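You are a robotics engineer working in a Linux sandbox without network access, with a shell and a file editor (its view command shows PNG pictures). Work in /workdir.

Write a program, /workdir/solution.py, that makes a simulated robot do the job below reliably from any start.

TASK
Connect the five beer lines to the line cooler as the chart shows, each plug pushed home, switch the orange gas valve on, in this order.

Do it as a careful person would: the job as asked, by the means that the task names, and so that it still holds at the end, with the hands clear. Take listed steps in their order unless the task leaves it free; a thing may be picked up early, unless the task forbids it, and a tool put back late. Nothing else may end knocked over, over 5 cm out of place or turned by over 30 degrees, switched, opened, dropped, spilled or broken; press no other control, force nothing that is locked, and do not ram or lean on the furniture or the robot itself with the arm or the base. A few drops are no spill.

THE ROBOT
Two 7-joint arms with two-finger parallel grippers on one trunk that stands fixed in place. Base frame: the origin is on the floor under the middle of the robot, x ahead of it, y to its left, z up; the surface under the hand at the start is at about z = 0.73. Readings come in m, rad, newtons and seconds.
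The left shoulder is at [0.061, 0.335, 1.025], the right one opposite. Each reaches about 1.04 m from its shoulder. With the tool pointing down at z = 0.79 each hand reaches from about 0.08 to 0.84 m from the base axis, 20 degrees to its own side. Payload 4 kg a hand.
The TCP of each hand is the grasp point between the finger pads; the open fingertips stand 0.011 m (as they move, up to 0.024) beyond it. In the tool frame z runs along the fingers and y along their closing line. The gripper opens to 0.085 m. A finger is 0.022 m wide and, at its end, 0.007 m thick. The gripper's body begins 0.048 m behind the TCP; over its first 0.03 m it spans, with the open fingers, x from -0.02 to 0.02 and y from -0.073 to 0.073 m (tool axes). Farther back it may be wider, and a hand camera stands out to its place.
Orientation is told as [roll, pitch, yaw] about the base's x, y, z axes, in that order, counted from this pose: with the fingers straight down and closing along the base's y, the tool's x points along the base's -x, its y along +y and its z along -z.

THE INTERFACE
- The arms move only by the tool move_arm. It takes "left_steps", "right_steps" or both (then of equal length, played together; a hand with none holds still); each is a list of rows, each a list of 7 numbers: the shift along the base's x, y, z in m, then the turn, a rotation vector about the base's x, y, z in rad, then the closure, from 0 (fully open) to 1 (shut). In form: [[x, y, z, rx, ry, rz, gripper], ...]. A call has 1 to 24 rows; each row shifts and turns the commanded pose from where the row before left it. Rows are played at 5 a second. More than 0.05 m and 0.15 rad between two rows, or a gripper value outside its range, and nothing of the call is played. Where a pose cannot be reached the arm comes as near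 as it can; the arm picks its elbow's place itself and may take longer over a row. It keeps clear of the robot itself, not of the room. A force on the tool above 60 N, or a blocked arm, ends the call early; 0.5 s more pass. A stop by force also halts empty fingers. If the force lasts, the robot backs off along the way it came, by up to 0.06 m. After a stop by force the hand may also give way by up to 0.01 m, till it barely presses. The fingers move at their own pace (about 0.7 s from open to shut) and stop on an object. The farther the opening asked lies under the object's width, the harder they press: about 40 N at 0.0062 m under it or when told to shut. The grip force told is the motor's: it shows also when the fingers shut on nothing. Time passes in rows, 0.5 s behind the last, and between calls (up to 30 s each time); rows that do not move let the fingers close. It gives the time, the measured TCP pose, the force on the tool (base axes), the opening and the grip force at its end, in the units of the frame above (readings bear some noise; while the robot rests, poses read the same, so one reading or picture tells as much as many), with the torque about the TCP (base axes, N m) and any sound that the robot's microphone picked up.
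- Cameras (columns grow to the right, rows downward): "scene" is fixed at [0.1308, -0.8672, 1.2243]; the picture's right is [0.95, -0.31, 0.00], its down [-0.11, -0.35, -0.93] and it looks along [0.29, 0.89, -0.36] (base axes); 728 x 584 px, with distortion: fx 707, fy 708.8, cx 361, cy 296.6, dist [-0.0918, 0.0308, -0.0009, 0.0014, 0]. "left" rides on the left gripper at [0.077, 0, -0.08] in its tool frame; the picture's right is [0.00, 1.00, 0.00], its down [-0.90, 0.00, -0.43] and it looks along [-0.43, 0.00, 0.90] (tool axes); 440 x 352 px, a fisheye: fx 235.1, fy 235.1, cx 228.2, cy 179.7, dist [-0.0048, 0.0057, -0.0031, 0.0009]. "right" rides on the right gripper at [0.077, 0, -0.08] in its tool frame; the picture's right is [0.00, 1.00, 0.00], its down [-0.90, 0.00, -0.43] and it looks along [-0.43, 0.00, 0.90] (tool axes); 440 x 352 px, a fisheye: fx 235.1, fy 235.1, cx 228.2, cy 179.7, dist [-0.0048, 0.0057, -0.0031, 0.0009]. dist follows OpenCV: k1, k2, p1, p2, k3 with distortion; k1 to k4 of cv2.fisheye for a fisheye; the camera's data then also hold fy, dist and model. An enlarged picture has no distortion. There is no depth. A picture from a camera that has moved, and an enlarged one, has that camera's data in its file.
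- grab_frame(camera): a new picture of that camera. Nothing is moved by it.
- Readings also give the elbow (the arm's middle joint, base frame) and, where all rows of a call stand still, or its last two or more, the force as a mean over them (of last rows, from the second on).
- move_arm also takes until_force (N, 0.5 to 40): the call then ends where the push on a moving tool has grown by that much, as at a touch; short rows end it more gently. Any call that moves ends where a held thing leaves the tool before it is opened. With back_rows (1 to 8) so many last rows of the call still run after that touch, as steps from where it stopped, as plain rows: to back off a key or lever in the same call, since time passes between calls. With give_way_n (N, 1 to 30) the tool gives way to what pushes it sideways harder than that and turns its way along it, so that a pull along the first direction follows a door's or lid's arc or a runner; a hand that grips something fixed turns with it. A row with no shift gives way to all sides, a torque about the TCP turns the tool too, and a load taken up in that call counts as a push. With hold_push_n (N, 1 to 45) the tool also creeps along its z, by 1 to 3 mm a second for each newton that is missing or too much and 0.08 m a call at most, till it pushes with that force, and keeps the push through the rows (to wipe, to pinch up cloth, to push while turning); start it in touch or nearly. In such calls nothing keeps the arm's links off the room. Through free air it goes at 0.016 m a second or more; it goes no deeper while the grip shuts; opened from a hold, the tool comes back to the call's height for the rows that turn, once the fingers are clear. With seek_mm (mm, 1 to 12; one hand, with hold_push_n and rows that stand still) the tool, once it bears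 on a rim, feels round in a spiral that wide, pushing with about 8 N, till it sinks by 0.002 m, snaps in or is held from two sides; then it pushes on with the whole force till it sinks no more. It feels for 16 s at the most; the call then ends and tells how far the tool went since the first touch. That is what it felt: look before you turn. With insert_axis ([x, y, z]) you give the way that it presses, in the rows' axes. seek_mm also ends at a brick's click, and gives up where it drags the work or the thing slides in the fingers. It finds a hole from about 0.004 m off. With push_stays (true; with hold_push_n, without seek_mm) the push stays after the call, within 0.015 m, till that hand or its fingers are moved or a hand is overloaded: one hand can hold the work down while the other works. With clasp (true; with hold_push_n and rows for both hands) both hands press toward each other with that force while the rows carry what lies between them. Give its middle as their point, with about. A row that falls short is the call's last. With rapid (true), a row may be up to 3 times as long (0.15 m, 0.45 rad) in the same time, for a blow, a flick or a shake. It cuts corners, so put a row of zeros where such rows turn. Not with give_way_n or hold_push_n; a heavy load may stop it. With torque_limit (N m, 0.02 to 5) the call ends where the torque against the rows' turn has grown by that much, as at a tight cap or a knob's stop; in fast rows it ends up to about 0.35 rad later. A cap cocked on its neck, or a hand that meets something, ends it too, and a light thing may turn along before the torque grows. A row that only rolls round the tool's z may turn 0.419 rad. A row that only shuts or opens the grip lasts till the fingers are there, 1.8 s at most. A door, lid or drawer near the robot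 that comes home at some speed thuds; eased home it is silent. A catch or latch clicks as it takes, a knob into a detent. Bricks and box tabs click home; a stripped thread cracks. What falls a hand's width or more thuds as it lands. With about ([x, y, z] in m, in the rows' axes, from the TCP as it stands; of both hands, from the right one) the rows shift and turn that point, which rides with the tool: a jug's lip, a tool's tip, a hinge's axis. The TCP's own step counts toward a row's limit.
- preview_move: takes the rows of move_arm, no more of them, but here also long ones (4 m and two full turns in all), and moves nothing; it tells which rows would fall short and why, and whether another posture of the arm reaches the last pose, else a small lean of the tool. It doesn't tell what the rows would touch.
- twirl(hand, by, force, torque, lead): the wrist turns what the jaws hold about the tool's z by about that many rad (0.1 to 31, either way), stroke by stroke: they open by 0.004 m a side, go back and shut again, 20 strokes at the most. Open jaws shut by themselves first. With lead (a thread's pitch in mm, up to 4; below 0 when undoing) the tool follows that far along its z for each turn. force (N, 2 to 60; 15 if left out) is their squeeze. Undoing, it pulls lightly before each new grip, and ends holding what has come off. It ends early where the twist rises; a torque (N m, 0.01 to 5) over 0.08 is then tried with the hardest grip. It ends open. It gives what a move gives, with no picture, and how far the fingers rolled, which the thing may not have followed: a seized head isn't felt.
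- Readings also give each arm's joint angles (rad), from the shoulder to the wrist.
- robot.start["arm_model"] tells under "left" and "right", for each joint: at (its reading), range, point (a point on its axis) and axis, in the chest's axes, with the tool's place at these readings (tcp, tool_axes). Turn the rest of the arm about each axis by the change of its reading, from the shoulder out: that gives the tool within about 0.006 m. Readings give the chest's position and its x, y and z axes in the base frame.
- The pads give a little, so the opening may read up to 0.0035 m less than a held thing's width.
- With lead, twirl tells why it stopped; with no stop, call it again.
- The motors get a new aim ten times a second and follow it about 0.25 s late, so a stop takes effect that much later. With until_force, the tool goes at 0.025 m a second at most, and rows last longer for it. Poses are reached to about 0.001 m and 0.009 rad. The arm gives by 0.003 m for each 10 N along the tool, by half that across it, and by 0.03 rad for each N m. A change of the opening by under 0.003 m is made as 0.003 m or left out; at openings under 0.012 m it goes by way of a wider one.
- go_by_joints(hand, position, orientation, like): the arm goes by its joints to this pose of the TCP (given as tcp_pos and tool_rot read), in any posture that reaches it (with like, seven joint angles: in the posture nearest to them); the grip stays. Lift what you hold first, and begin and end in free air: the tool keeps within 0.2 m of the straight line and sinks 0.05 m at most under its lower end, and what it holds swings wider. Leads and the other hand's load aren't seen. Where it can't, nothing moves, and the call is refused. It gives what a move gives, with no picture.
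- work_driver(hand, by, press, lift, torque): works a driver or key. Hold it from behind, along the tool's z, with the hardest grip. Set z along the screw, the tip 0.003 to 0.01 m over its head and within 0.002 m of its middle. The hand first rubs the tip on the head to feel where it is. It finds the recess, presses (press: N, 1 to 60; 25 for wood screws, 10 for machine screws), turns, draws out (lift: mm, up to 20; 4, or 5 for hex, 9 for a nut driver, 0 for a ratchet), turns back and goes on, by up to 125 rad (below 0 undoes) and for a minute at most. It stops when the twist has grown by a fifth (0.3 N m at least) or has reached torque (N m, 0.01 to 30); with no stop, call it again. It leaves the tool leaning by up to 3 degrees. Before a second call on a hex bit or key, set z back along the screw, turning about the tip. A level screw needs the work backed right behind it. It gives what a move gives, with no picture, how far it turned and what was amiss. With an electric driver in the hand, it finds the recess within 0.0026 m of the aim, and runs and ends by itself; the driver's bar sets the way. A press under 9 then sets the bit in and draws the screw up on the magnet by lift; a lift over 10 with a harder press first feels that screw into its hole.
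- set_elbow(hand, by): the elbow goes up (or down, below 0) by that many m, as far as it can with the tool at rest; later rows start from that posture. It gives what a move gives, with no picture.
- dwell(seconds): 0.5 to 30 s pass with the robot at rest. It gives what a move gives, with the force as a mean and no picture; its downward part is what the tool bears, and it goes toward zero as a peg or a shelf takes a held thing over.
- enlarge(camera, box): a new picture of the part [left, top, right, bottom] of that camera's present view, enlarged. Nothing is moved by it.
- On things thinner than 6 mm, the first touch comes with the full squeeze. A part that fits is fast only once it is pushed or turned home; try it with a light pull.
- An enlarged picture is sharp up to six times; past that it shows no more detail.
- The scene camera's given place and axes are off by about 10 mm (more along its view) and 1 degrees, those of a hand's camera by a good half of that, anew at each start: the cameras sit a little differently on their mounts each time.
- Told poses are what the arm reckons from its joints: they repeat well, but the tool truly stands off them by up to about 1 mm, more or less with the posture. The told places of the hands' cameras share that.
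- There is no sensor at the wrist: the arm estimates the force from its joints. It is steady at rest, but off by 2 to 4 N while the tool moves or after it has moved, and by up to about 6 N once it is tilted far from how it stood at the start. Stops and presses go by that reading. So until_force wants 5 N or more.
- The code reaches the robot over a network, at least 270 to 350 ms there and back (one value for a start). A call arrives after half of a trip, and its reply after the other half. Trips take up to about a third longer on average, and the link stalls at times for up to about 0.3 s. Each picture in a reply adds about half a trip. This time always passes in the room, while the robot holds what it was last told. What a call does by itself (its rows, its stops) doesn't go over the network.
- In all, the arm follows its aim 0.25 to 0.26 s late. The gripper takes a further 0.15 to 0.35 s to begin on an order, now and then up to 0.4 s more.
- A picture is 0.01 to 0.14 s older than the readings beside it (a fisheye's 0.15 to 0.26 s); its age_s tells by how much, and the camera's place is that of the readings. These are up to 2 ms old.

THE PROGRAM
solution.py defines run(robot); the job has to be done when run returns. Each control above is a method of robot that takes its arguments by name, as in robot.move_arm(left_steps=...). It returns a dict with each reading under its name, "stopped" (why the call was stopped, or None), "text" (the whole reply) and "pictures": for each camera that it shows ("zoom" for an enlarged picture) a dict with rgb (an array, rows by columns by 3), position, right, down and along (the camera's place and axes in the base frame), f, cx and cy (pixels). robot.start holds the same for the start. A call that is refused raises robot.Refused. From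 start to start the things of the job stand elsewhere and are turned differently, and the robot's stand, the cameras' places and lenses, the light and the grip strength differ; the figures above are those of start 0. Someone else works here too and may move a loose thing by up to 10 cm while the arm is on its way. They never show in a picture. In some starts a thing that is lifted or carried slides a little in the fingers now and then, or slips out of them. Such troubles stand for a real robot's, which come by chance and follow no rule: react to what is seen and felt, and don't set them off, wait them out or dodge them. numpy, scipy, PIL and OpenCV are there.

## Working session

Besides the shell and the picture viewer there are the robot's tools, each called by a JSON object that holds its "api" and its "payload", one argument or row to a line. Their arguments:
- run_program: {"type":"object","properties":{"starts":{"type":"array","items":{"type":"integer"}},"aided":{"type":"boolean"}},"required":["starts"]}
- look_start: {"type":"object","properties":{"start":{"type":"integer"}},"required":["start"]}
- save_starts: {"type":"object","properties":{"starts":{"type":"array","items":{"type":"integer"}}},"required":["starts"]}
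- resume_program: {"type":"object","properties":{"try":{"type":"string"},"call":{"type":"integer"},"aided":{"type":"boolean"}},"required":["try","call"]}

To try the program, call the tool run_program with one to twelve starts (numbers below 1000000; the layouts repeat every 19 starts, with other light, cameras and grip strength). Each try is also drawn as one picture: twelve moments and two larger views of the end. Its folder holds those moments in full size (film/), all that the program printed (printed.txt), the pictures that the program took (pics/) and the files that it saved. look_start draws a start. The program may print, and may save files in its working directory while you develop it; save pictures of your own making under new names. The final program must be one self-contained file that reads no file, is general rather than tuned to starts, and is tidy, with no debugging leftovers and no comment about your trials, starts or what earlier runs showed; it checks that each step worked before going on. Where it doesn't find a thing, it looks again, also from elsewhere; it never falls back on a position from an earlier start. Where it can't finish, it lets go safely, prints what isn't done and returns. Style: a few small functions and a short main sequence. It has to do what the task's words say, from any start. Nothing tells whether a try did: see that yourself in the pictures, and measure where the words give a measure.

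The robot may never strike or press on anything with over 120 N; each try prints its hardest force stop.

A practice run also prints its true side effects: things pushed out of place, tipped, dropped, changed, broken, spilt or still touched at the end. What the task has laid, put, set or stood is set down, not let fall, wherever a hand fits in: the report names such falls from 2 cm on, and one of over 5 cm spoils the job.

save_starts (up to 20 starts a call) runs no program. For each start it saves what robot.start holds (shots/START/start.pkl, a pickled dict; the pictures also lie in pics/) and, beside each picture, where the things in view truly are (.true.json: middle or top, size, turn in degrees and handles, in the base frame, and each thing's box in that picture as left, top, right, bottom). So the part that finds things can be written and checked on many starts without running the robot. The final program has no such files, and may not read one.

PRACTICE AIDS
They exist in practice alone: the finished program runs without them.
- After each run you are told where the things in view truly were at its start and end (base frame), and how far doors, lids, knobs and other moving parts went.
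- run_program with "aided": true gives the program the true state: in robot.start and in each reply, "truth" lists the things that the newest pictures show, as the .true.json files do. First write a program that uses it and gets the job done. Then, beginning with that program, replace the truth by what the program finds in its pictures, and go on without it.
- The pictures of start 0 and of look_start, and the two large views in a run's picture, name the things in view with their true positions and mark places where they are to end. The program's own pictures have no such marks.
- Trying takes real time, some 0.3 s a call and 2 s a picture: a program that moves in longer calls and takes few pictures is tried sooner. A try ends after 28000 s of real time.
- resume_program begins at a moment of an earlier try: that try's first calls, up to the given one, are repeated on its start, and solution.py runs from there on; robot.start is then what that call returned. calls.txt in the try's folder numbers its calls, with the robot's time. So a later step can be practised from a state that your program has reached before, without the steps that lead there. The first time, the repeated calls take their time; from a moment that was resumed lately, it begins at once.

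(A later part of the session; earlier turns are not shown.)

View /workdir/v/a.png

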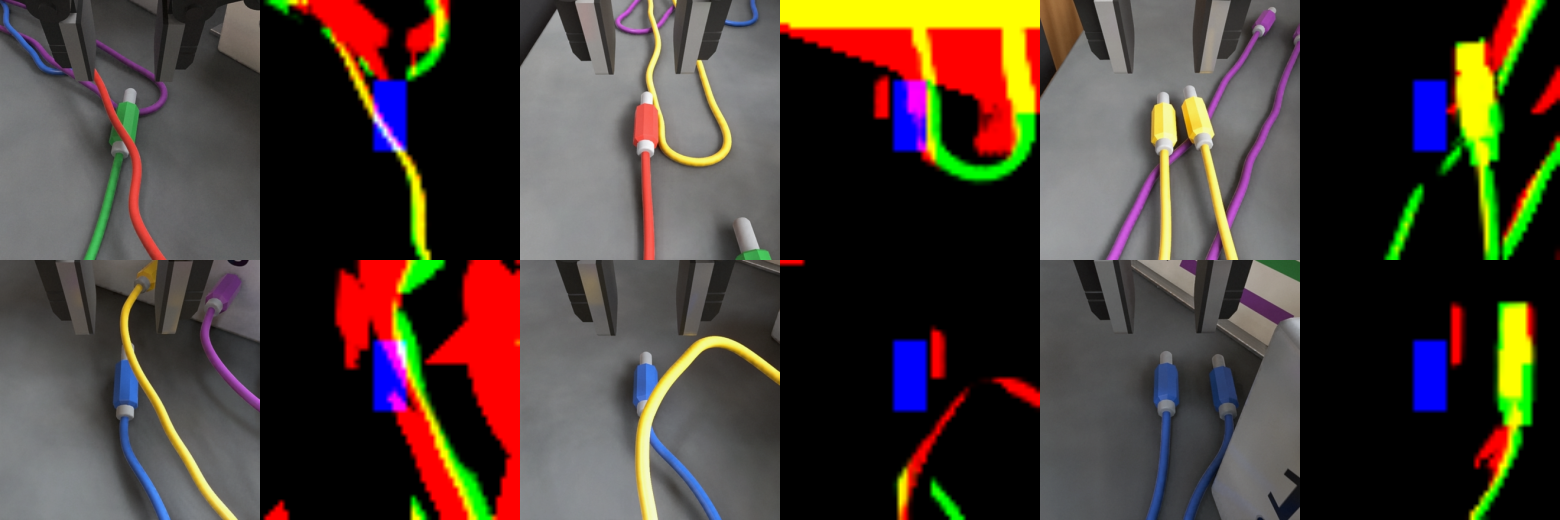

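```bash
cd /workdir/src; wc -l *.py; cat a_base.py
```

```text
  361 a_base.py
  285 b_cell.py
   96 c_plugs.py
  410 d_moves.py
   78 dev.py
   86 e_valve.py
   15 m_main.py
   14 m_survey.py
 1345 total
"""Connects the five beer lines as the chart shows, then switches the gas on.

The hand cameras find the sockets (which also calibrates them), read the chart
and find each plug; a plug is measured again in the hand before it is pushed home.
Lengths are in m, angles in rad, forces in N, places in the base frame.
"""
import functools
import itertools
from collections import namedtuple

import cv2
import numpy as np
from scipy import ndimage, optimize
from scipy.spatial.transform import Rotation

UP = np.array([0.0, 0.0, 1.0])
HUES = {"yellow": 49, "red": 3, "blue": 221, "green": 129, "purple": 293}
COLOURS = list(HUES)

# The things of the job. A plug is measured from the middle of its coloured body.
COUNTER_Z, SOCKET_HEIGHT, HOLE_RADIUS = 0.73, 0.040, 0.0042
COOLER_PITCH, RAIL_PITCH = 0.05, 0.06
PLUG_RADIUS, PLUG_FRONT, PLUG_TIP, PLUG_COLLAR = 0.0075, 0.015, 0.031, -0.021
LINE_RADIUS = 0.0025
BAR_LENGTH, BAR_PITCH = 0.117, 0.032
HANDLE_TOP, HANDLE_LENGTH, HANDLE_WIDTH, HANDLE_HEEL = 0.060, 0.068, 0.014, 0.011

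# The robot, in tool axes.
FINGERS_DOWN = np.diag([-1.0, 1.0, -1.0])
CAMERA_AT = np.array([0.077, 0.0, -0.08])
CAMERA_LOOKS = np.array([-0.431, 0.0, 0.902])
FINGERTIP, WRIST, FULL_GAP = 0.0237, 0.31, 0.085
LEAST_YAW = -2.0
NEAREST_WRIST, FARTHEST_WRIST = 0.25, 0.71
ELBOW_OUT = (-0.45, 0.65, -1.35, 1.95, 0.75, 1.15, 1.9)
TRAVEL_Z = 0.96

# Handling: the place of the pads along a plug, openings around it, and where it is carried and staged.
GRIP_AT, WIDE_GAP, NARROW_GAP = -0.003, 0.024, 0.019
CARRY_HEIGHT, LANE, STAGE, HOME_WITHIN = 0.055, 0.085, 0.041, 0.0018

Pose = namedtuple("Pose", "at axes")
Plug = namedtuple("Plug", "at axis")
Box = namedtuple("Box", "at axes half")


class CannotFinish(Exception):
    """The job has to be left undone."""


# ---------------------------------------------------------------- geometry

def unit(v):
    return v / np.linalg.norm(v, axis=-1, keepdims=True)


def heading(yaw, rise=0.0):
    return np.array([np.cos(yaw) * np.cos(rise), np.sin(yaw) * np.cos(rise), np.sin(rise)])


def yaw_of(v):
    return np.arctan2(v[1], v[0])


def level_axes(yaw):
    """Columns: ahead, left and up."""
    return np.column_stack([heading(yaw), heading(yaw + np.pi / 2), UP])


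def attitude(yaw, roll=0.0, lean=0.0, flipped=False):
    """Tool axes for fingers that lean ahead toward yaw and are rolled about that heading.

    The camera is behind the fingers, or ahead of them when flipped.
    """
    axes = Rotation.from_euler("ZXY", [yaw, roll, -lean]).as_matrix() @ FINGERS_DOWN
    return axes * (-1, -1, 1) if flipped else axes


def angles_of(axes):
    """The inverse of attitude, with the yaw within the wrist's range."""
    yaw, roll, pitch = Rotation.from_matrix(axes @ FINGERS_DOWN).as_euler("ZXY")
    return np.array([(yaw - LEAST_YAW) % (2 * np.pi) + LEAST_YAW, roll, -pitch])


def shifted(pose, by):
    return Pose(pose.at + by, pose.axes)


def at_height(pose, z):
    return shifted(pose, (z - pose.at[2]) * UP)


def between(start, end, step=0.04, turn=0.12):
    """Poses in even steps after start, up to end."""
    first, last = angles_of(start.axes), angles_of(end.axes)
    count = int(max(np.linalg.norm(end.at - start.at) / step, np.linalg.norm(last - first) / turn)) + 1
    return [Pose(start.at + k * (end.at - start.at), attitude(*(first + k * (last - first))))
            for k in np.arange(1, count + 1) / count]


def grid(middle, across, down, width, height, pixel):
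    """The points of a flat picture of that size."""
    u = np.arange(-round(width / pixel / 2), round(width / pixel / 2) + 1) * pixel
    v = np.arange(-round(height / pixel / 2), round(height / pixel / 2) + 1) * pixel
    return middle + u[None, :, None] * across + v[:, None, None] * down


def clearance(points, boxes):
    """Each point's distance to the nearest box; below zero inside one."""
    least = np.full(points.shape[:-1], 1.0)
    for box in boxes:
        out = np.abs((points - box.at) @ box.axes) - box.half
        least = np.minimum(least, np.linalg.norm(np.maximum(out, 0), axis=-1) + np.minimum(out.max(-1), 0))
    return least


def hand_outline(gap):
    """Points on the edges of the gripper and its cameras, in tool axes."""
    half = gap / 2
    finger = [(0.011, half + 0.007, FINGERTIP), (0.011, half + 0.012, 0.012), (0.011, half + 0.0135, -0.008),
              (0.0135, half + 0.031, -0.019), (0.0135, 0.067, -0.064), (0.0135, 0.067, -0.075)]
    knuckle = [(0.0195, half + 0.016, -0.011), (0.0195, 0.02, -0.08), (0.03, 0.03, -0.098),
               (0.034, 0.034, -0.3)]
    lamp = [(-0.06, 0.02, -0.083), (-0.06, 0.02, -0.12)]
    camera = [(0.06, 0.02, -0.068), (0.098, 0.02, -0.078), (0.098, 0.02, -0.11), (0.085, 0.046, -0.135)]
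    points = []
    for edge, sides in ((finger, (1, -1)), (knuckle, (1, -1)), (lamp, (1,)), (camera, (1,))):
        line = np.vstack([np.linspace(a, b, int(np.linalg.norm(np.subtract(a, b)) / 0.012) + 2)
                          for a, b in zip(edge, edge[1:])])
        points += [line * (x, y, 1) for x in sides for y in (1, -1)]
    return np.vstack(points)


# ---------------------------------------------------------------- pictures

class View:
    """A picture of a hand camera; mount is that camera's shift and turn off its told place."""

    def __init__(self, picture, tool_axes, mount):
        self.picture, self.tool_axes = picture, tool_axes
        self.rgb = white_balanced(picture["rgb"])
        self.focal = np.array([picture["f"], picture.get("fy", picture["f"])])
        self.middle = np.array([picture["cx"], picture["cy"]])
        self.remount(mount)

    def remount(self, mount):
        turn = Rotation.from_rotvec(self.tool_axes @ mount[3:]).as_matrix()
        self.origin = self.picture["position"] + self.tool_axes @ mount[:3]
        self.axes = turn @ np.column_stack([self.picture[k] for k in ("right", "down", "along")])

    def radius(self, angle):
        """How far out in the picture a ray at that angle to the lens's axis lies."""
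        if self.picture.get("model") != "fisheye":
            return np.tan(np.minimum(angle, 1.5))
        return angle * np.polyval([*self.picture["dist"][::-1], 1], np.minimum(angle, 1.5) ** 2)

    def project(self, points):
        seen = (points - self.origin) @ self.axes
        out = np.hypot(seen[..., 0], seen[..., 1]) + 1e-12
        return seen[..., :2] * (self.radius(np.arctan2(out, seen[..., 2])) / out)[..., None] * self.focal + self.middle

    def rays(self, pixels):
        flat = (np.asarray(pixels) - self.middle) / self.focal
        out = np.linalg.norm(flat, axis=-1, keepdims=True) + 1e-12
        table = np.linspace(0, 1.45, 2000)
        angle = np.interp(out, self.radius(table), table)
        return np.concatenate([flat / out * np.sin(angle), np.cos(angle)], -1) @ self.axes.T

    def on_plane(self, pixels, point, normal):
        rays = self.rays(pixels)
        return self.origin + rays * (((point - self.origin) @ normal) / (rays @ normal))[..., None]

    def warp(self, image, points):
        """What image, laid over this picture, shows at a grid of points."""
        pixels = self.project(points).astype(np.float32)
        return cv2.remap(image, pixels[..., 0], pixels[..., 1], cv2.INTER_LINEAR)

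    def plan(self, image, height):
        """The image as a map of the level plane at that height, and the map's points."""
        points = grid(np.r_[self.origin[:2], height], *np.eye(3)[:2], 0.72, 0.72, 0.001)
        return self.warp(image, points), points

    def grey(self):
        return self.rgb.mean(-1)

    def tint(self, hue, spread):
        """For each pixel, from 0 to 1, how surely it has that hue; a blurred edge is cut at about half."""
        red, green, blue = np.moveaxis(cv2.GaussianBlur(self.rgb, (0, 0), 0.5), -1, 0)
        a, b = red - (green + blue) / 2, (green - blue) * 0.866
        off = np.abs((np.degrees(np.arctan2(b, a)) - hue + 180) % 360 - 180)
        chroma = np.hypot(a, b) * np.clip((spread + 4 - off) / 8, 0, 1)
        strength = chroma / (np.maximum(np.maximum(red, green), blue) + 15)
        share = chroma / (cv2.dilate(chroma, np.ones((7, 7))) + 1)
        return np.clip(np.minimum((strength - 0.14) / 0.16, (share - 0.25) / 0.35), 0, 1).astype(np.float32)

    def tints(self):
        return {name: self.tint(hue, 16 if name in ("yellow", "red") else 26) for name, hue in HUES.items()}

    def others(self, colour):
        """For each pixel, how surely it shows a line of another colour."""
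        return np.max([tint for name, tint in self.tints.items() if name != colour], 0)


def white_balanced(rgb):
    """The picture without the colour cast that its greyish parts show."""
    pixels = rgb.reshape(-1, 3)[::7].astype(np.float32)
    most, least = pixels.max(1), pixels.min(1)
    greyish = pixels[(least > 0.65 * most) & (least > 25) & (most < 250)]
    cast = np.median(greyish / greyish.mean(1, keepdims=True), 0) if len(greyish) > 100 else np.ones(3)
    return (rgb / cast).astype(np.float32)


def blobs(mask, least):
    """The pixels (column, row) of each patch of the mask with at least that area."""
    labels, _ = ndimage.label(mask)
    found = []
    for number, (rows, columns) in enumerate(ndimage.find_objects(labels), 1):
        pixels = np.argwhere(labels[rows, columns] == number)[:, ::-1] + (columns.start, rows.start)
        if len(pixels) >= least:
            found.append(pixels)
    return found


def bar_of(points):
    """The two ends and the width of the bar that flat points fill."""
    middle = points.mean(0)
    spread, directions = np.linalg.eigh(np.cov(points.T))
    width, length = np.sqrt(12 * np.maximum(spread, 0))
    return middle + np.outer([-0.5, 0.5], directions[:, 1] * length), width


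def matches(plan, unseen, points, stencil, least):
    """Yields the place, yaw and score of each spot of a plan (1 px a mm) that fits the stencil, best first.

    The stencil lists strips: from and to along the thing, the distances to either side (mm), and a weight.
    What is unseen near the thing counts mostly for it and never against it.
    """
    places, weights = [], []
    for first, last, asides, weight in stencil:
        strip = list(itertools.product(range(first, last + 1, 2), {*asides, *(-v for v in asides)}))
        places += strip
        weights += [weight / len(strip)] * len(strip)
    filled = np.minimum(plan + 0.8 * np.minimum(unseen, cv2.dilate(plan, np.ones((11, 11)))), 1)
    layers, layer = np.stack([plan, filled]), np.greater(weights, 0).astype(int)
    thick = (cv2.blur(filled, (9, 9)) > 0.7) & (cv2.blur(plan, (41, 41)) < 0.75)
    seeds = np.argwhere(thick[50:-50, 50:-50]) + 50
    yaws = np.linspace(-np.pi, np.pi, 120, endpoint=False)
    offsets = [np.round(places @ level_axes(yaw)[1::-1, :2].T).astype(int) for yaw in yaws]
    scores = np.array([layers[layer, seeds[:, :1] + at[:, 0], seeds[:, 1:] + at[:, 1]] @ weights for at in offsets])
    while scores.size and scores.max() > least:
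        turn, seed = np.unravel_index(scores.argmax(), scores.shape)
        at = points[tuple(seeds[seed])]
        yield at, yaws[turn], scores.max()
        scores[:, (np.abs((points[tuple(seeds.T)] - at) @ level_axes(yaws[turn])) < (0.025, 0.0095, 1)).all(1)] = 0


# ---------------------------------------------------------------- the hands

class Hand:
    """One arm with its gripper and camera."""

    def __init__(self, robot, name):
        self.robot, self.name, self.reply = robot, name, robot.start
        self.shoulder = np.add(robot.start["chest position"], robot.start["arm_model"][name]["point"][1])
        self.aim, self.opening, self.mount = self.pose, FULL_GAP, np.zeros(6)

    @property
    def pose(self):
        turn = Rotation.from_euler("xyz", self.reply[self.name + "_tool_rot"]).as_matrix()
        return Pose(np.array(self.reply[self.name + "_tcp_pos"]), turn @ FINGERS_DOWN)

    @property
    def force(self):
        return np.array(self.reply[self.name + "_wrist_force"])

    @property
    def gap(self):
        return self.reply[self.name + "_finger_gap"]

    def eased(self, pose):
        """The pose, tilted as little as brings the wrist within the arm's range."""
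        way = self.shoulder - pose.at
        span, back = np.linalg.norm(way), -pose.axes[:, 2]
        limits = (span ** 2 + WRIST ** 2 - np.square([NEAREST_WRIST, FARTHEST_WRIST])) / (2 * span * WRIST)
        angle = np.arccos(back @ way / span)
        tilt = np.clip(angle, *np.arccos(np.clip(limits, -1, 1))) - angle
        return Pose(pose.at, Rotation.from_rotvec(unit(np.cross(way, back)) * tilt).as_matrix() @ pose.axes)

    def reaches(self, *poses):
        return all(NEAREST_WRIST <= np.linalg.norm(pose.at - WRIST * pose.axes[:, 2] - self.shoulder) <= FARTHEST_WRIST
                   for pose in poses)

    def play(self, poses, **options):
        """Steps the aim through the poses. False if the robot stopped on the way."""
        rows = []
        for pose in poses:
            step = np.r_[pose.at - self.aim.at, Rotation.from_matrix(pose.axes @ self.aim.axes.T).as_rotvec()]
            count = int(max(np.linalg.norm(step[:3]) / 0.048, np.linalg.norm(step[3:]) / 0.145)) + 1
            rows += [[float(v) for v in (*step / count, 1 - self.opening / FULL_GAP)]] * count
            self.aim = pose
        for first in range(0, len(rows), 24):
            self.reply = self.robot.move_arm(**{self.name + "_steps": rows[first:first + 24]}, **options)
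            if self.reply["stopped"] or "out of reach" in self.reply["text"]:
                self.aim = self.pose
            if self.reply["stopped"]:
                return False
        return True

    def move(self, *goals, guard=None, step=0.04, settle=False):
        """Goes by way of the goals; with guard, until the force has grown by that much. True on arrival.

        With settle it comes to rest in free air, and later steps count from where it then truly is.
        """
        poses = []
        for start, end in zip((self.aim,) + goals, goals):
            poses += [self.eased(pose) for pose in between(start, end, step)]
        done = self.play(poses + poses[-1:] * (2 * settle), **({"until_force": guard} if guard else {}))
        if settle:
            self.aim = self.pose
        return done and np.linalg.norm(self.pose.at - goals[-1].at) < 0.006

    def rearrange(self, pose):
        """Goes to a pose in free air and takes up a posture with the elbow up and out."""
        turn = Rotation.from_matrix(pose.axes @ FINGERS_DOWN).as_euler("xyz")
        try:
            self.reply = self.robot.go_by_joints(hand=self.name, position=pose.at.tolist(), orientation=turn.tolist(),
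                                                 like=list(ELBOW_OUT))
            self.aim = self.pose
        except self.robot.Refused:
            self.move(pose)

    def grip(self, opening):
        self.opening = opening
        self.play([self.aim] * 3)

    def look(self, target=None, size=0.0):
        """A picture; with a target, one enlarged to about that size around it."""
        if target is None:
            picture = self.robot.grab_frame(camera=self.name)["pictures"][self.name]
            return View(picture, self.pose.axes, self.mount)
        pose, lens = self.pose, self.robot.start["pictures"][self.name]
        seen = (target - pose.at) @ pose.axes - CAMERA_AT - self.mount[:3]
        seen = seen @ np.column_stack([(0, 1, 0), np.cross(CAMERA_LOOKS, (0, 1, 0)), CAMERA_LOOKS])
        out = np.hypot(*seen[:2]) + 1e-9
        pixel = seen[:2] / out * np.arctan2(out, seen[2]) * lens["f"] + (lens["cx"], lens["cy"])
        frame = np.array(lens["rgb"].shape[1::-1])
        half = min(np.arctan2(size / 2, np.linalg.norm(seen)) * lens["f"], frame[1] / 2)
        pixel = np.clip(pixel, half, frame - half)
        box = [int(v) for v in (*(pixel - half), *(pixel + half))]
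        return View(self.robot.enlarge(camera=self.name, box=box)["pictures"]["zoom"], pose.axes, self.mount)


def facing(target, axes, distance):
    """The pose with those axes in which the hand camera looks at the target from that distance."""
    return Pose(target - axes @ (CAMERA_AT + distance * CAMERA_LOOKS), axes)


def overhead(target, axes, height):
    """The pose with those axes in which the hand camera is that high over the target."""
    return Pose(target + height * UP - axes @ CAMERA_AT, axes)
```

```bash
cd /workdir/src; cat b_cell.py
```

```text
# ---------------------------------------------------------------- the sockets

class Row:
    """Five sockets side by side in an upright face, counted from the left."""

    def __init__(self, middle, yaw, pitch):
        self.middle, self.yaw, self.pitch = middle, yaw, pitch
        self.sightings = []

    @property
    def inward(self):
        return heading(self.yaw)

    @property
    def left(self):
        return heading(self.yaw + np.pi / 2)

    @property
    def holes(self):
        return self.middle + np.outer(2 - np.arange(5), self.left * self.pitch)

    def box(self, middle, half):
        """A box placed in the row's own axes: inward, left and up."""
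        return Box(self.middle + level_axes(self.yaw) @ middle, level_axes(self.yaw), np.array(half))

    def signs(self, view, image, width):
        """What stands over each socket, seen from straight ahead."""
        return [view.warp(image, grid(hole + 0.0205 * UP, -self.left, -UP, width, 0.026, 0.0005))
                for hole in self.holes]


def dark_spots(view, size):
    """The pixels at the middles of dark, oval spots of about that size on a light ground."""
    grey = view.grey()
    ground = cv2.morphologyEx(grey, cv2.MORPH_CLOSE, np.ones((int(size) * 2 + 3,) * 2, np.uint8))
    dark = 1 - grey / np.maximum(ground, 1)
    spots = []
    for pixels in blobs((dark > 0.4) & (ground > 35), max(4, 0.12 * size ** 2)):
        spread = np.linalg.eigvalsh(np.cov(pixels.T, bias=True)) + 1 / 12
        filled = len(pixels) / (4 * np.pi * np.sqrt(spread.prod()))
        if filled > 0.92 and spread[1] < 6 * spread[0] and 4 * np.sqrt(spread[1]) < 1.9 * size:
            spots.append(np.average(pixels, 0, dark[pixels[:, 1], pixels[:, 0]] - 0.35))
    return np.reshape(spots, (-1, 2))


def spot_row(view, pitch):
    """The row of sockets with that pitch, or None if the view doesn't show it."""
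    spots = dark_spots(view, 2 * HOLE_RADIUS * view.focal[0] / 0.29)
    spots = spots[view.rays(spots)[:, 2] < -0.2]
    points = view.on_plane(spots, (COUNTER_Z + SOCKET_HEIGHT) * UP, UP)
    best, least = None, 0.009
    for a, b in itertools.combinations(points, 2):
        scale = 4 * pitch / np.linalg.norm(a - b)
        if abs(scale - 1) < 0.085 and abs(a[1] - b[1]) > abs(a[0] - b[0]):
            misses = [np.linalg.norm(points - (a + k * (b - a)), axis=1).min() for k in (0.25, 0.5, 0.75)]
            cost = np.minimum(misses, 0.005).sum() + 0.02 * abs(scale - 1)
            if cost < least:
                yaw = yaw_of(np.cross((a - b) * np.sign(a[1] - b[1]), UP))
                best, least = Row((a + b) / 2, yaw, pitch), cost
    return best


def sight_holes(view, row):
    """The numbers and the pixels of the row's holes that the view shows."""
    spots = dark_spots(view, 2 * HOLE_RADIUS * view.focal[0] / np.linalg.norm(row.middle - view.origin))
    offsets = view.on_plane(spots, row.middle, row.inward)[:, None] - row.holes
    best, most = (np.zeros(0, int), np.zeros((0, 2))), 2.0
    for offset in offsets[np.linalg.norm(offsets, axis=-1) < 0.024]:
        spot, number = np.nonzero(np.linalg.norm(offsets - offset, axis=-1) < 0.009)
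        votes = len(set(number)) - np.linalg.norm(offset) / 0.015
        if len(number) >= 3 and votes + 1 > most:
            best, most = (number, spots[spot]), votes + 1
    return best


def adjust(rows, hands):
    """Fits the rows' places and the cameras' mounts to all sightings of the holes."""
    def misses(values):
        for hand, mount in zip(hands, values[:12].reshape(2, 6)):
            hand.mount = mount.copy()
        found = [values[:12] / np.tile([0.02] * 3 + [0.03] * 3, 2)]
        for row, place, guess in zip(rows, values[12:].reshape(-1, 4), start[12:].reshape(-1, 4)):
            row.middle, row.yaw = place[:3].copy(), place[3]
            found.append((place - guess) / (0.1, 0.1, 0.02, 0.2))
            for hand, view, numbers, pixels in row.sightings:
                view.remount(hand.mount)
                found.append((view.project(row.holes[numbers]) - pixels).ravel())
        return np.concatenate(found)

    start = np.concatenate([hand.mount for hand in hands] + [[*row.middle, row.yaw] for row in rows])
    misses(optimize.least_squares(misses, start, loss="soft_l1", f_scale=0.7, x_scale=0.01).x)


class Cell:
    """What is known of the workplace: the hands, the two rows of sockets and what stands in the way."""

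    def __init__(self, robot):
        self.left, self.right = self.hands = Hand(robot, "left"), Hand(robot, "right")
        self.cooler = self.rail = self.valve = None
        self.fixtures, self.filled, self.last_seen, self.misses = [], set(), {}, []

    @property
    def counter(self):
        return (self.cooler.middle[2] + self.rail.middle[2]) / 2 - SOCKET_HEIGHT

    @property
    def units(self):
        """The cooler, the rail and the fobs on it."""
        return [self.cooler.box((0.07, 0, 0), (0.07, 0.134, 0.06)), self.rail.box((0.03, 0, 0), (0.03, 0.154, 0.031)),
                self.rail.box((0.03, 0, 0), (0.022, 0.142, 0.148))]

    @property
    def obstacles(self):
        plugs = [s.row.box((-0.018, (2 - s.number) * s.row.pitch, 0), (0.018, 0.008, 0.008)) for s in self.filled]
        return self.units + plugs + self.fixtures

    def room(self, poses, gap=0.025):
        """The least distance between a hand in these poses and the obstacles."""
        outline = hand_outline(gap)
        return clearance(np.array([pose.at + outline @ pose.axes.T for pose in poses]), self.obstacles).min()

    def travel(self, hand, goal):
        """Moves the empty hand to the goal, as high as it takes to clear everything. True on arrival."""
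        for z in (self.counter + 0.075, self.counter + 0.14, TRAVEL_Z):
            way = [hand.aim, *(at_height(pose, max(z, pose.at[2])) for pose in (hand.aim, goal)), goal]
            crossing = [hand.eased(pose) for pose in between(way[1], way[2], 0.02)]
            if self.room(crossing, hand.opening) > min(0.015, self.room(way[1:3], hand.opening) - 0.001):
                break
        return hand.move(*way[1:], settle=True)


def find_row(hand, pitch, side):
    """Looks along the counter, from that side on, for the row with that pitch."""
    for y, yaw, x in ((0.18, 0, 0.35), (0.28, 0, 0.38), (0.08, 0, 0.38), (0.2, -0.15, 0.43), (0.36, 0, 0.33), (0, 0, 0.33)):
        hand.move(Pose(np.array([x, side * y, TRAVEL_Z]), attitude(side * yaw, lean=0.42)), settle=True)
        ahead = hand.pose.at + hand.pose.axes @ (CAMERA_AT + CAMERA_LOOKS)
        row = spot_row(hand.look(ahead, 2.0), pitch) or spot_row(hand.look(), pitch)
        if row:
            return row
    raise CannotFinish("the sockets were not found")


def survey_row(cell, hand, row, wanted=4):
    """Sights the row's holes from several sides, which also calibrates the hand's camera."""
    angles = ((0, 0, 0.3), (0, 0.45, 0.4), (0.5, 0, 0.45), (0, 0, 0.75), (-0.5, 0, 0.45), (0, -0.45, 0.4),
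              (0.3, 0.3, 0.6), (-0.3, -0.3, 0.6), (0.3, 0, 0.2), (-0.3, 0, 0.2))
    for yaw, roll, lean in angles:
        pose = facing(row.middle + 0.012 * UP, attitude(row.yaw + yaw, roll, lean), 0.23)
        if wanted and hand.reaches(pose) and cell.room([pose], FULL_GAP) > 0.02 and cell.travel(hand, pose):
            view = hand.look()
            numbers, pixels = sight_holes(view, row)
            if len(numbers):
                row.sightings.append((hand, view, numbers, pixels))
                adjust([cell.cooler, cell.rail], cell.hands)
                wanted -= 1
    if wanted > 1:
        raise CannotFinish("the sockets could not be measured")


def resting(hand, side):
    """A pose high over the counter: on the hand's own side, or with side -1 toward the other's."""
    return Pose(hand.shoulder + (0.32, side * np.sign(hand.shoulder[1]) * 0.16, 0.0), attitude(0))


def survey(cell):
    left, right = cell.hands
    left.rearrange(resting(left, -1))
    right.rearrange(resting(right, -1))
    cell.cooler, cell.rail = find_row(left, COOLER_PITCH, 1), find_row(right, RAIL_PITCH, -1)
    survey_row(cell, right, cell.rail)
    cell.valve = find_valve(cell)
    cell.fixtures.append(Box(cell.valve.pivot + 0.023 * heading(cell.valve.yaw) - 0.03 * UP, level_axes(cell.valve.yaw),
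                             np.array([0.036, 0.012, 0.031])))
    cell.travel(right, resting(right, 1))
    survey_row(cell, left, cell.rail)
    survey_row(cell, left, cell.cooler)


# ---------------------------------------------------------------- the chart

class Socket(namedtuple("Socket", "row number colour")):
    @property
    def hole(self):
        return self.row.holes[self.number]

    def plug(self, short=0.0):
        """A plug in line with this socket and that far short of home."""
        return Plug(self.hole - (PLUG_FRONT + short) * self.row.inward, self.row.inward)


def chart_point(along, row):
    """Flat chart coordinates: along the bars from their middle, and down from the top bar."""
    return np.stack(np.broadcast_arrays(along, np.multiply(row, BAR_PITCH)), -1).astype(np.float32)


def through(homography, points):
    return cv2.perspectiveTransform(points.reshape(1, -1, 2), homography).reshape(points.shape)


def spot_chart(view):
    """The homography from the chart to the picture and the bars' colours from the top, or None."""
    tints = np.dstack([view.tints[name] for name in COLOURS])
    bars = []
    for layer in np.moveaxis(tints, -1, 0):
        for pixels in blobs(layer > 0.5, 50):
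            ends, width = bar_of(pixels)
            length = np.linalg.norm(ends[1] - ends[0])
            if 5 * width < length < 25 * width and len(pixels) > 0.8 * length * width:
                rays = view.rays(ends)
                bars.append(ends if np.cross(rays[0], rays[1])[2] < 0 else ends[::-1])

    def shares(rows):
        u, v = np.round(through(homography, chart_point(np.linspace(-0.45, 0.45, 15) * BAR_LENGTH, rows[:, None]))).T
        return tints[v.clip(0, len(tints) - 1).astype(int), u.clip(0, tints.shape[1] - 1).astype(int)].mean(0)

    best, most = None, 3.3
    for upper, lower in itertools.permutations(bars, 2):
        if view.rays(upper)[:, 2].sum() < view.rays(lower)[:, 2].sum():
            continue
        for first, second in itertools.combinations(range(5), 2):
            corners = chart_point(np.array([-0.5, 0.5, -0.5, 0.5]) * BAR_LENGTH, [first, first, second, second])
            homography = cv2.getPerspectiveTransform(corners, np.vstack([upper, lower]).astype(np.float32))
            on_bars = shares(np.arange(5.0))
            rows, colours = optimize.linear_sum_assignment(-on_bars)
            score = on_bars[rows, colours].sum() - shares(np.arange(4) + 0.5).sum() + 0.1 * (second - first)
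            if score > most and on_bars[rows, colours].min() > 0.4:
                best, most = (homography, [COLOURS[k] for k in colours]), score
    return best


def chart_box(view, homography):
    """The chart as an obstacle, placed by the size of its bars in the view."""
    flat = chart_point(np.array([-0.5, 0.5, -0.5, 0.5]) * BAR_LENGTH, [0, 0, 4, 4])
    rays = view.rays(through(homography, flat)) @ view.axes
    _, turn, shift = cv2.solvePnP(np.c_[flat, np.zeros(4)], rays[:, :2] / rays[:, 2:], np.eye(3), None,
                                  flags=cv2.SOLVEPNP_IPPE)
    axes = view.axes @ cv2.Rodrigues(turn)[0]
    middle = view.origin + view.axes @ shift.ravel() + axes @ (-0.013, 0.045, 0.04)
    return Box(middle, axes, np.array([0.148, 0.125, 0.046]))


def match_numerals(cell, view, homography):
    """For each bar, the cooler port under the numeral that stands beside the bar; None if unclear."""
    signs = np.median([cell.cooler.signs(seen, seen.grey(), 0.02) for _, seen, _, _ in cell.cooler.sightings], 0)
    likeness = np.zeros((5, 5))
    for bar in range(5):
        for pixel in (0.00058, 0.00063, 0.00068):
            flat = grid(chart_point(0.705 * BAR_LENGTH, bar), np.array([1, 0]), np.array([0, 1]), 0.04, 0.046, pixel)
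            pixels = through(homography, flat.astype(np.float32))
            patch = cv2.remap(view.grey(), pixels[..., 0], pixels[..., 1], cv2.INTER_LINEAR)
            scores = [cv2.matchTemplate(patch, sign.astype(np.float32), cv2.TM_CCOEFF_NORMED).max() for sign in signs]
            likeness[bar] = np.maximum(likeness[bar], scores)
    ranked = sorted((likeness[range(5), ports].sum(), ports) for ports in itertools.permutations(range(5)))
    return ranked[-1][1] if ranked[-1][0] > max(3.0, ranked[-2][0] + 0.15) else None


def outlet_numbers(rail):
    """For each colour, the fob outlet under the label of that colour."""
    shares = np.mean([[np.mean(rail.signs(view, view.tints[name], 0.05), (1, 2)) for name in COLOURS]
                      for _, view, _, _ in rail.sightings], 0)
    colours, numbers = optimize.linear_sum_assignment(-shares)
    if shares[colours, numbers].min() < 0.1:
        raise CannotFinish("the labels of the fob outlets could not be read")
    return dict(zip(COLOURS, numbers))


def read_chart(cell):
    """For each colour, its two sockets: the cooler port and the fob outlet."""
    hand, row, outlets = cell.left, cell.cooler, outlet_numbers(cell.rail)
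    for side, yaw, back in ((0.2, 0.35, 0.13), (0.3, 0.1, 0.1), (0.1, 0.7, 0.1), (0, 0, 0.15), (-0.4, 0, 0.15)):
        pose = at_height(Pose(row.middle + side * row.left - back * row.inward, attitude(row.yaw + yaw, lean=0.6)), 1.0)
        cell.travel(hand, pose)
        view = hand.look()
        chart = spot_chart(view)
        if chart:
            view = hand.look(chart_box(view, chart[0]).at, 0.36)
            chart = spot_chart(view)
        ports = chart and match_numerals(cell, view, chart[0])
        if ports:
            cell.fixtures.append(chart_box(view, chart[0]))
            return {colour: (Socket(row, port, colour), Socket(cell.rail, outlets[colour], colour))
                    for colour, port in zip(chart[1], ports)}
    raise CannotFinish("the chart could not be read")
```

```bash
cd /workdir/src; cat c_plugs.py
```

```text
# ---------------------------------------------------------------- seeing plugs

# Colour on a plug's body and line; none beside them, on its tip or on its collar.
PLUG_STENCIL = ((-12, 12, (0, 3, 5), 1.0), (-30, -24, (0, 1), 0.3), (-12, 12, (11,), -0.3), (-30, -20, (7,), -0.2),
                (19, 31, (0, 2, 5), -0.6), (-19, -17, (0, 2, 4), -0.2))


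def hidden(cell, view, point):
    """Whether an obstacle stands between the camera and the point."""
    return clearance(np.linspace(point, view.origin, 150), cell.obstacles).min() < 0.001


def spot_plugs(cell, view, colour):
    """The loose plugs of that colour that the view shows, taken to lie on the counter."""
    (plan, points), (unseen, _) = (view.plan(image, cell.counter + PLUG_RADIUS)
                                   for image in (view.tints[colour], view.others(colour)))
    plugs = []
    for at, yaw, score in matches(plan, unseen, points, PLUG_STENCIL, 0.85):
        if not hidden(cell, view, at):
            plug, misfit = fit_plug([view], colour, Plug(at, heading(yaw)), np.eye(3), (0.003, 0.003, 0, 0, 0, 0.1))
            DBG.append((colour, plug, score, misfit))
            if score - 2 * misfit > 0.78:
                plugs.append(plug)
    return plugs


DBG = []
def sketch(plug, origin, rays, blur, bleed):
    """How much of the plug's colour each ray would meet, and where it passes the plug: along it and aside."""
    slant = rays @ plug.axis
    sine = np.sqrt(1 - slant ** 2)
    offset = origin - plug.at
    aside = np.abs(np.cross(rays, plug.axis) @ offset) / sine
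    along = (offset @ plug.axis - slant * (rays @ offset)) / sine ** 2
    parts = [(PLUG_FRONT, PLUG_TIP, 0.004, 0), (-PLUG_FRONT, PLUG_FRONT, 0.97 * PLUG_RADIUS, 1),
             (PLUG_COLLAR, -PLUG_FRONT, 0.005, 0), (PLUG_COLLAR - 0.01, PLUG_COLLAR, LINE_RADIUS, 1)]
    parts.sort(key=lambda part: -max(part[0] - offset @ plug.axis, offset @ plug.axis - part[1]))
    colour = np.zeros(len(rays))
    for first, last, radius, coloured in parts:
        chord = np.abs(slant) * np.sqrt(np.maximum(radius ** 2 - aside ** 2, 0))
        inside = np.minimum(radius - aside, np.minimum(along - first, last - along) * sine + chord)
        colour += (coloured - colour) * np.clip(0.5 + (inside + (2 * coloured - 1) * bleed) / blur, 0, 1)
    return colour, along, aside


def fit_plug(views, colour, guess, axes, spread, strip=PLUG_RADIUS + 0.002):
    """The plug that best explains the views, and how ill it does so (0 to 1).

    It may differ from the guess by about spread: three shifts along the columns of axes, then three turns about them.
    Only what lies within strip of its axis counts.
    """
    def varied(values):
        change = values[:6] * spread
        return Plug(guess.at + axes @ change[:3], Rotation.from_rotvec(axes @ change[3:]).apply(guess.axis))

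    def misses(values):
        found = [(sketch(varied(values), origin, rays, blur, 0.0002 * values[6])[0] - seen) * weights * 0.6
                 for origin, rays, seen, weights in samples]
        return np.concatenate([*found, values])

    images, values = [np.dstack([view.tints[colour], view.others(colour)]) for view in views], np.zeros(7)
    for blur in (0.005, 0.0025, 0.0012):
        plug, samples = varied(values), []
        for view, image in zip(views, images):
            across = unit(np.cross(plug.axis, plug.at - view.origin))
            points = grid(plug.at, across, unit(np.cross(plug.at - view.origin, across)), 0.028, 0.07, 0.0005)
            own, other = np.moveaxis(view.warp(image, points), -1, 0)
            clear = 1 - cv2.dilate(other, np.ones((5, 5)))
            seen, share = (cv2.GaussianBlur(layer, (0, 0), blur / 0.002).ravel() for layer in (own * clear, clear))
            rays = unit(points.reshape(-1, 3) - view.origin)
            _, along, aside = sketch(plug, view.origin, rays, blur, 0)
            near = (aside < strip) & (along > PLUG_COLLAR - 0.004) & (along < PLUG_TIP + 0.003)
            samples.append((view.origin, rays[near], (seen / (share + 1e-3))[near], clear.ravel()[near]))
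        result = optimize.least_squares(misses, values, max_nfev=25)
        values = result.x
    weights = np.concatenate([sample[3] for sample in samples])
    return varied(values), np.abs(result.fun[:-7]).sum() / 0.6 / weights.sum() if weights.mean() > 0.3 else 1.0


def sight_plugs(cell, view):
    """The loose plugs that the view shows, by colour; the cell remembers where they were."""
    plugs = {colour: spot_plugs(cell, view, colour) for colour in COLOURS}
    cell.last_seen.update({colour: np.mean([plug.at for plug in found], 0) for colour, found in plugs.items() if found})
    return plugs


def crowding(views, colour, points):
    """How surely something of that colour is at each point of a grid: no view sees through it."""
    free = []
    for view in views:
        ray = (points - view.origin) @ view.tool_axes
        below_fingers = ray[..., 2] * (CAMERA_AT[0] - 0.011) > -ray[..., 0] * (FINGERTIP - CAMERA_AT[2])
        free.append(view.warp(1 - view.tints[colour], points) * below_fingers)
    return 1 - np.max(free, 0)
```

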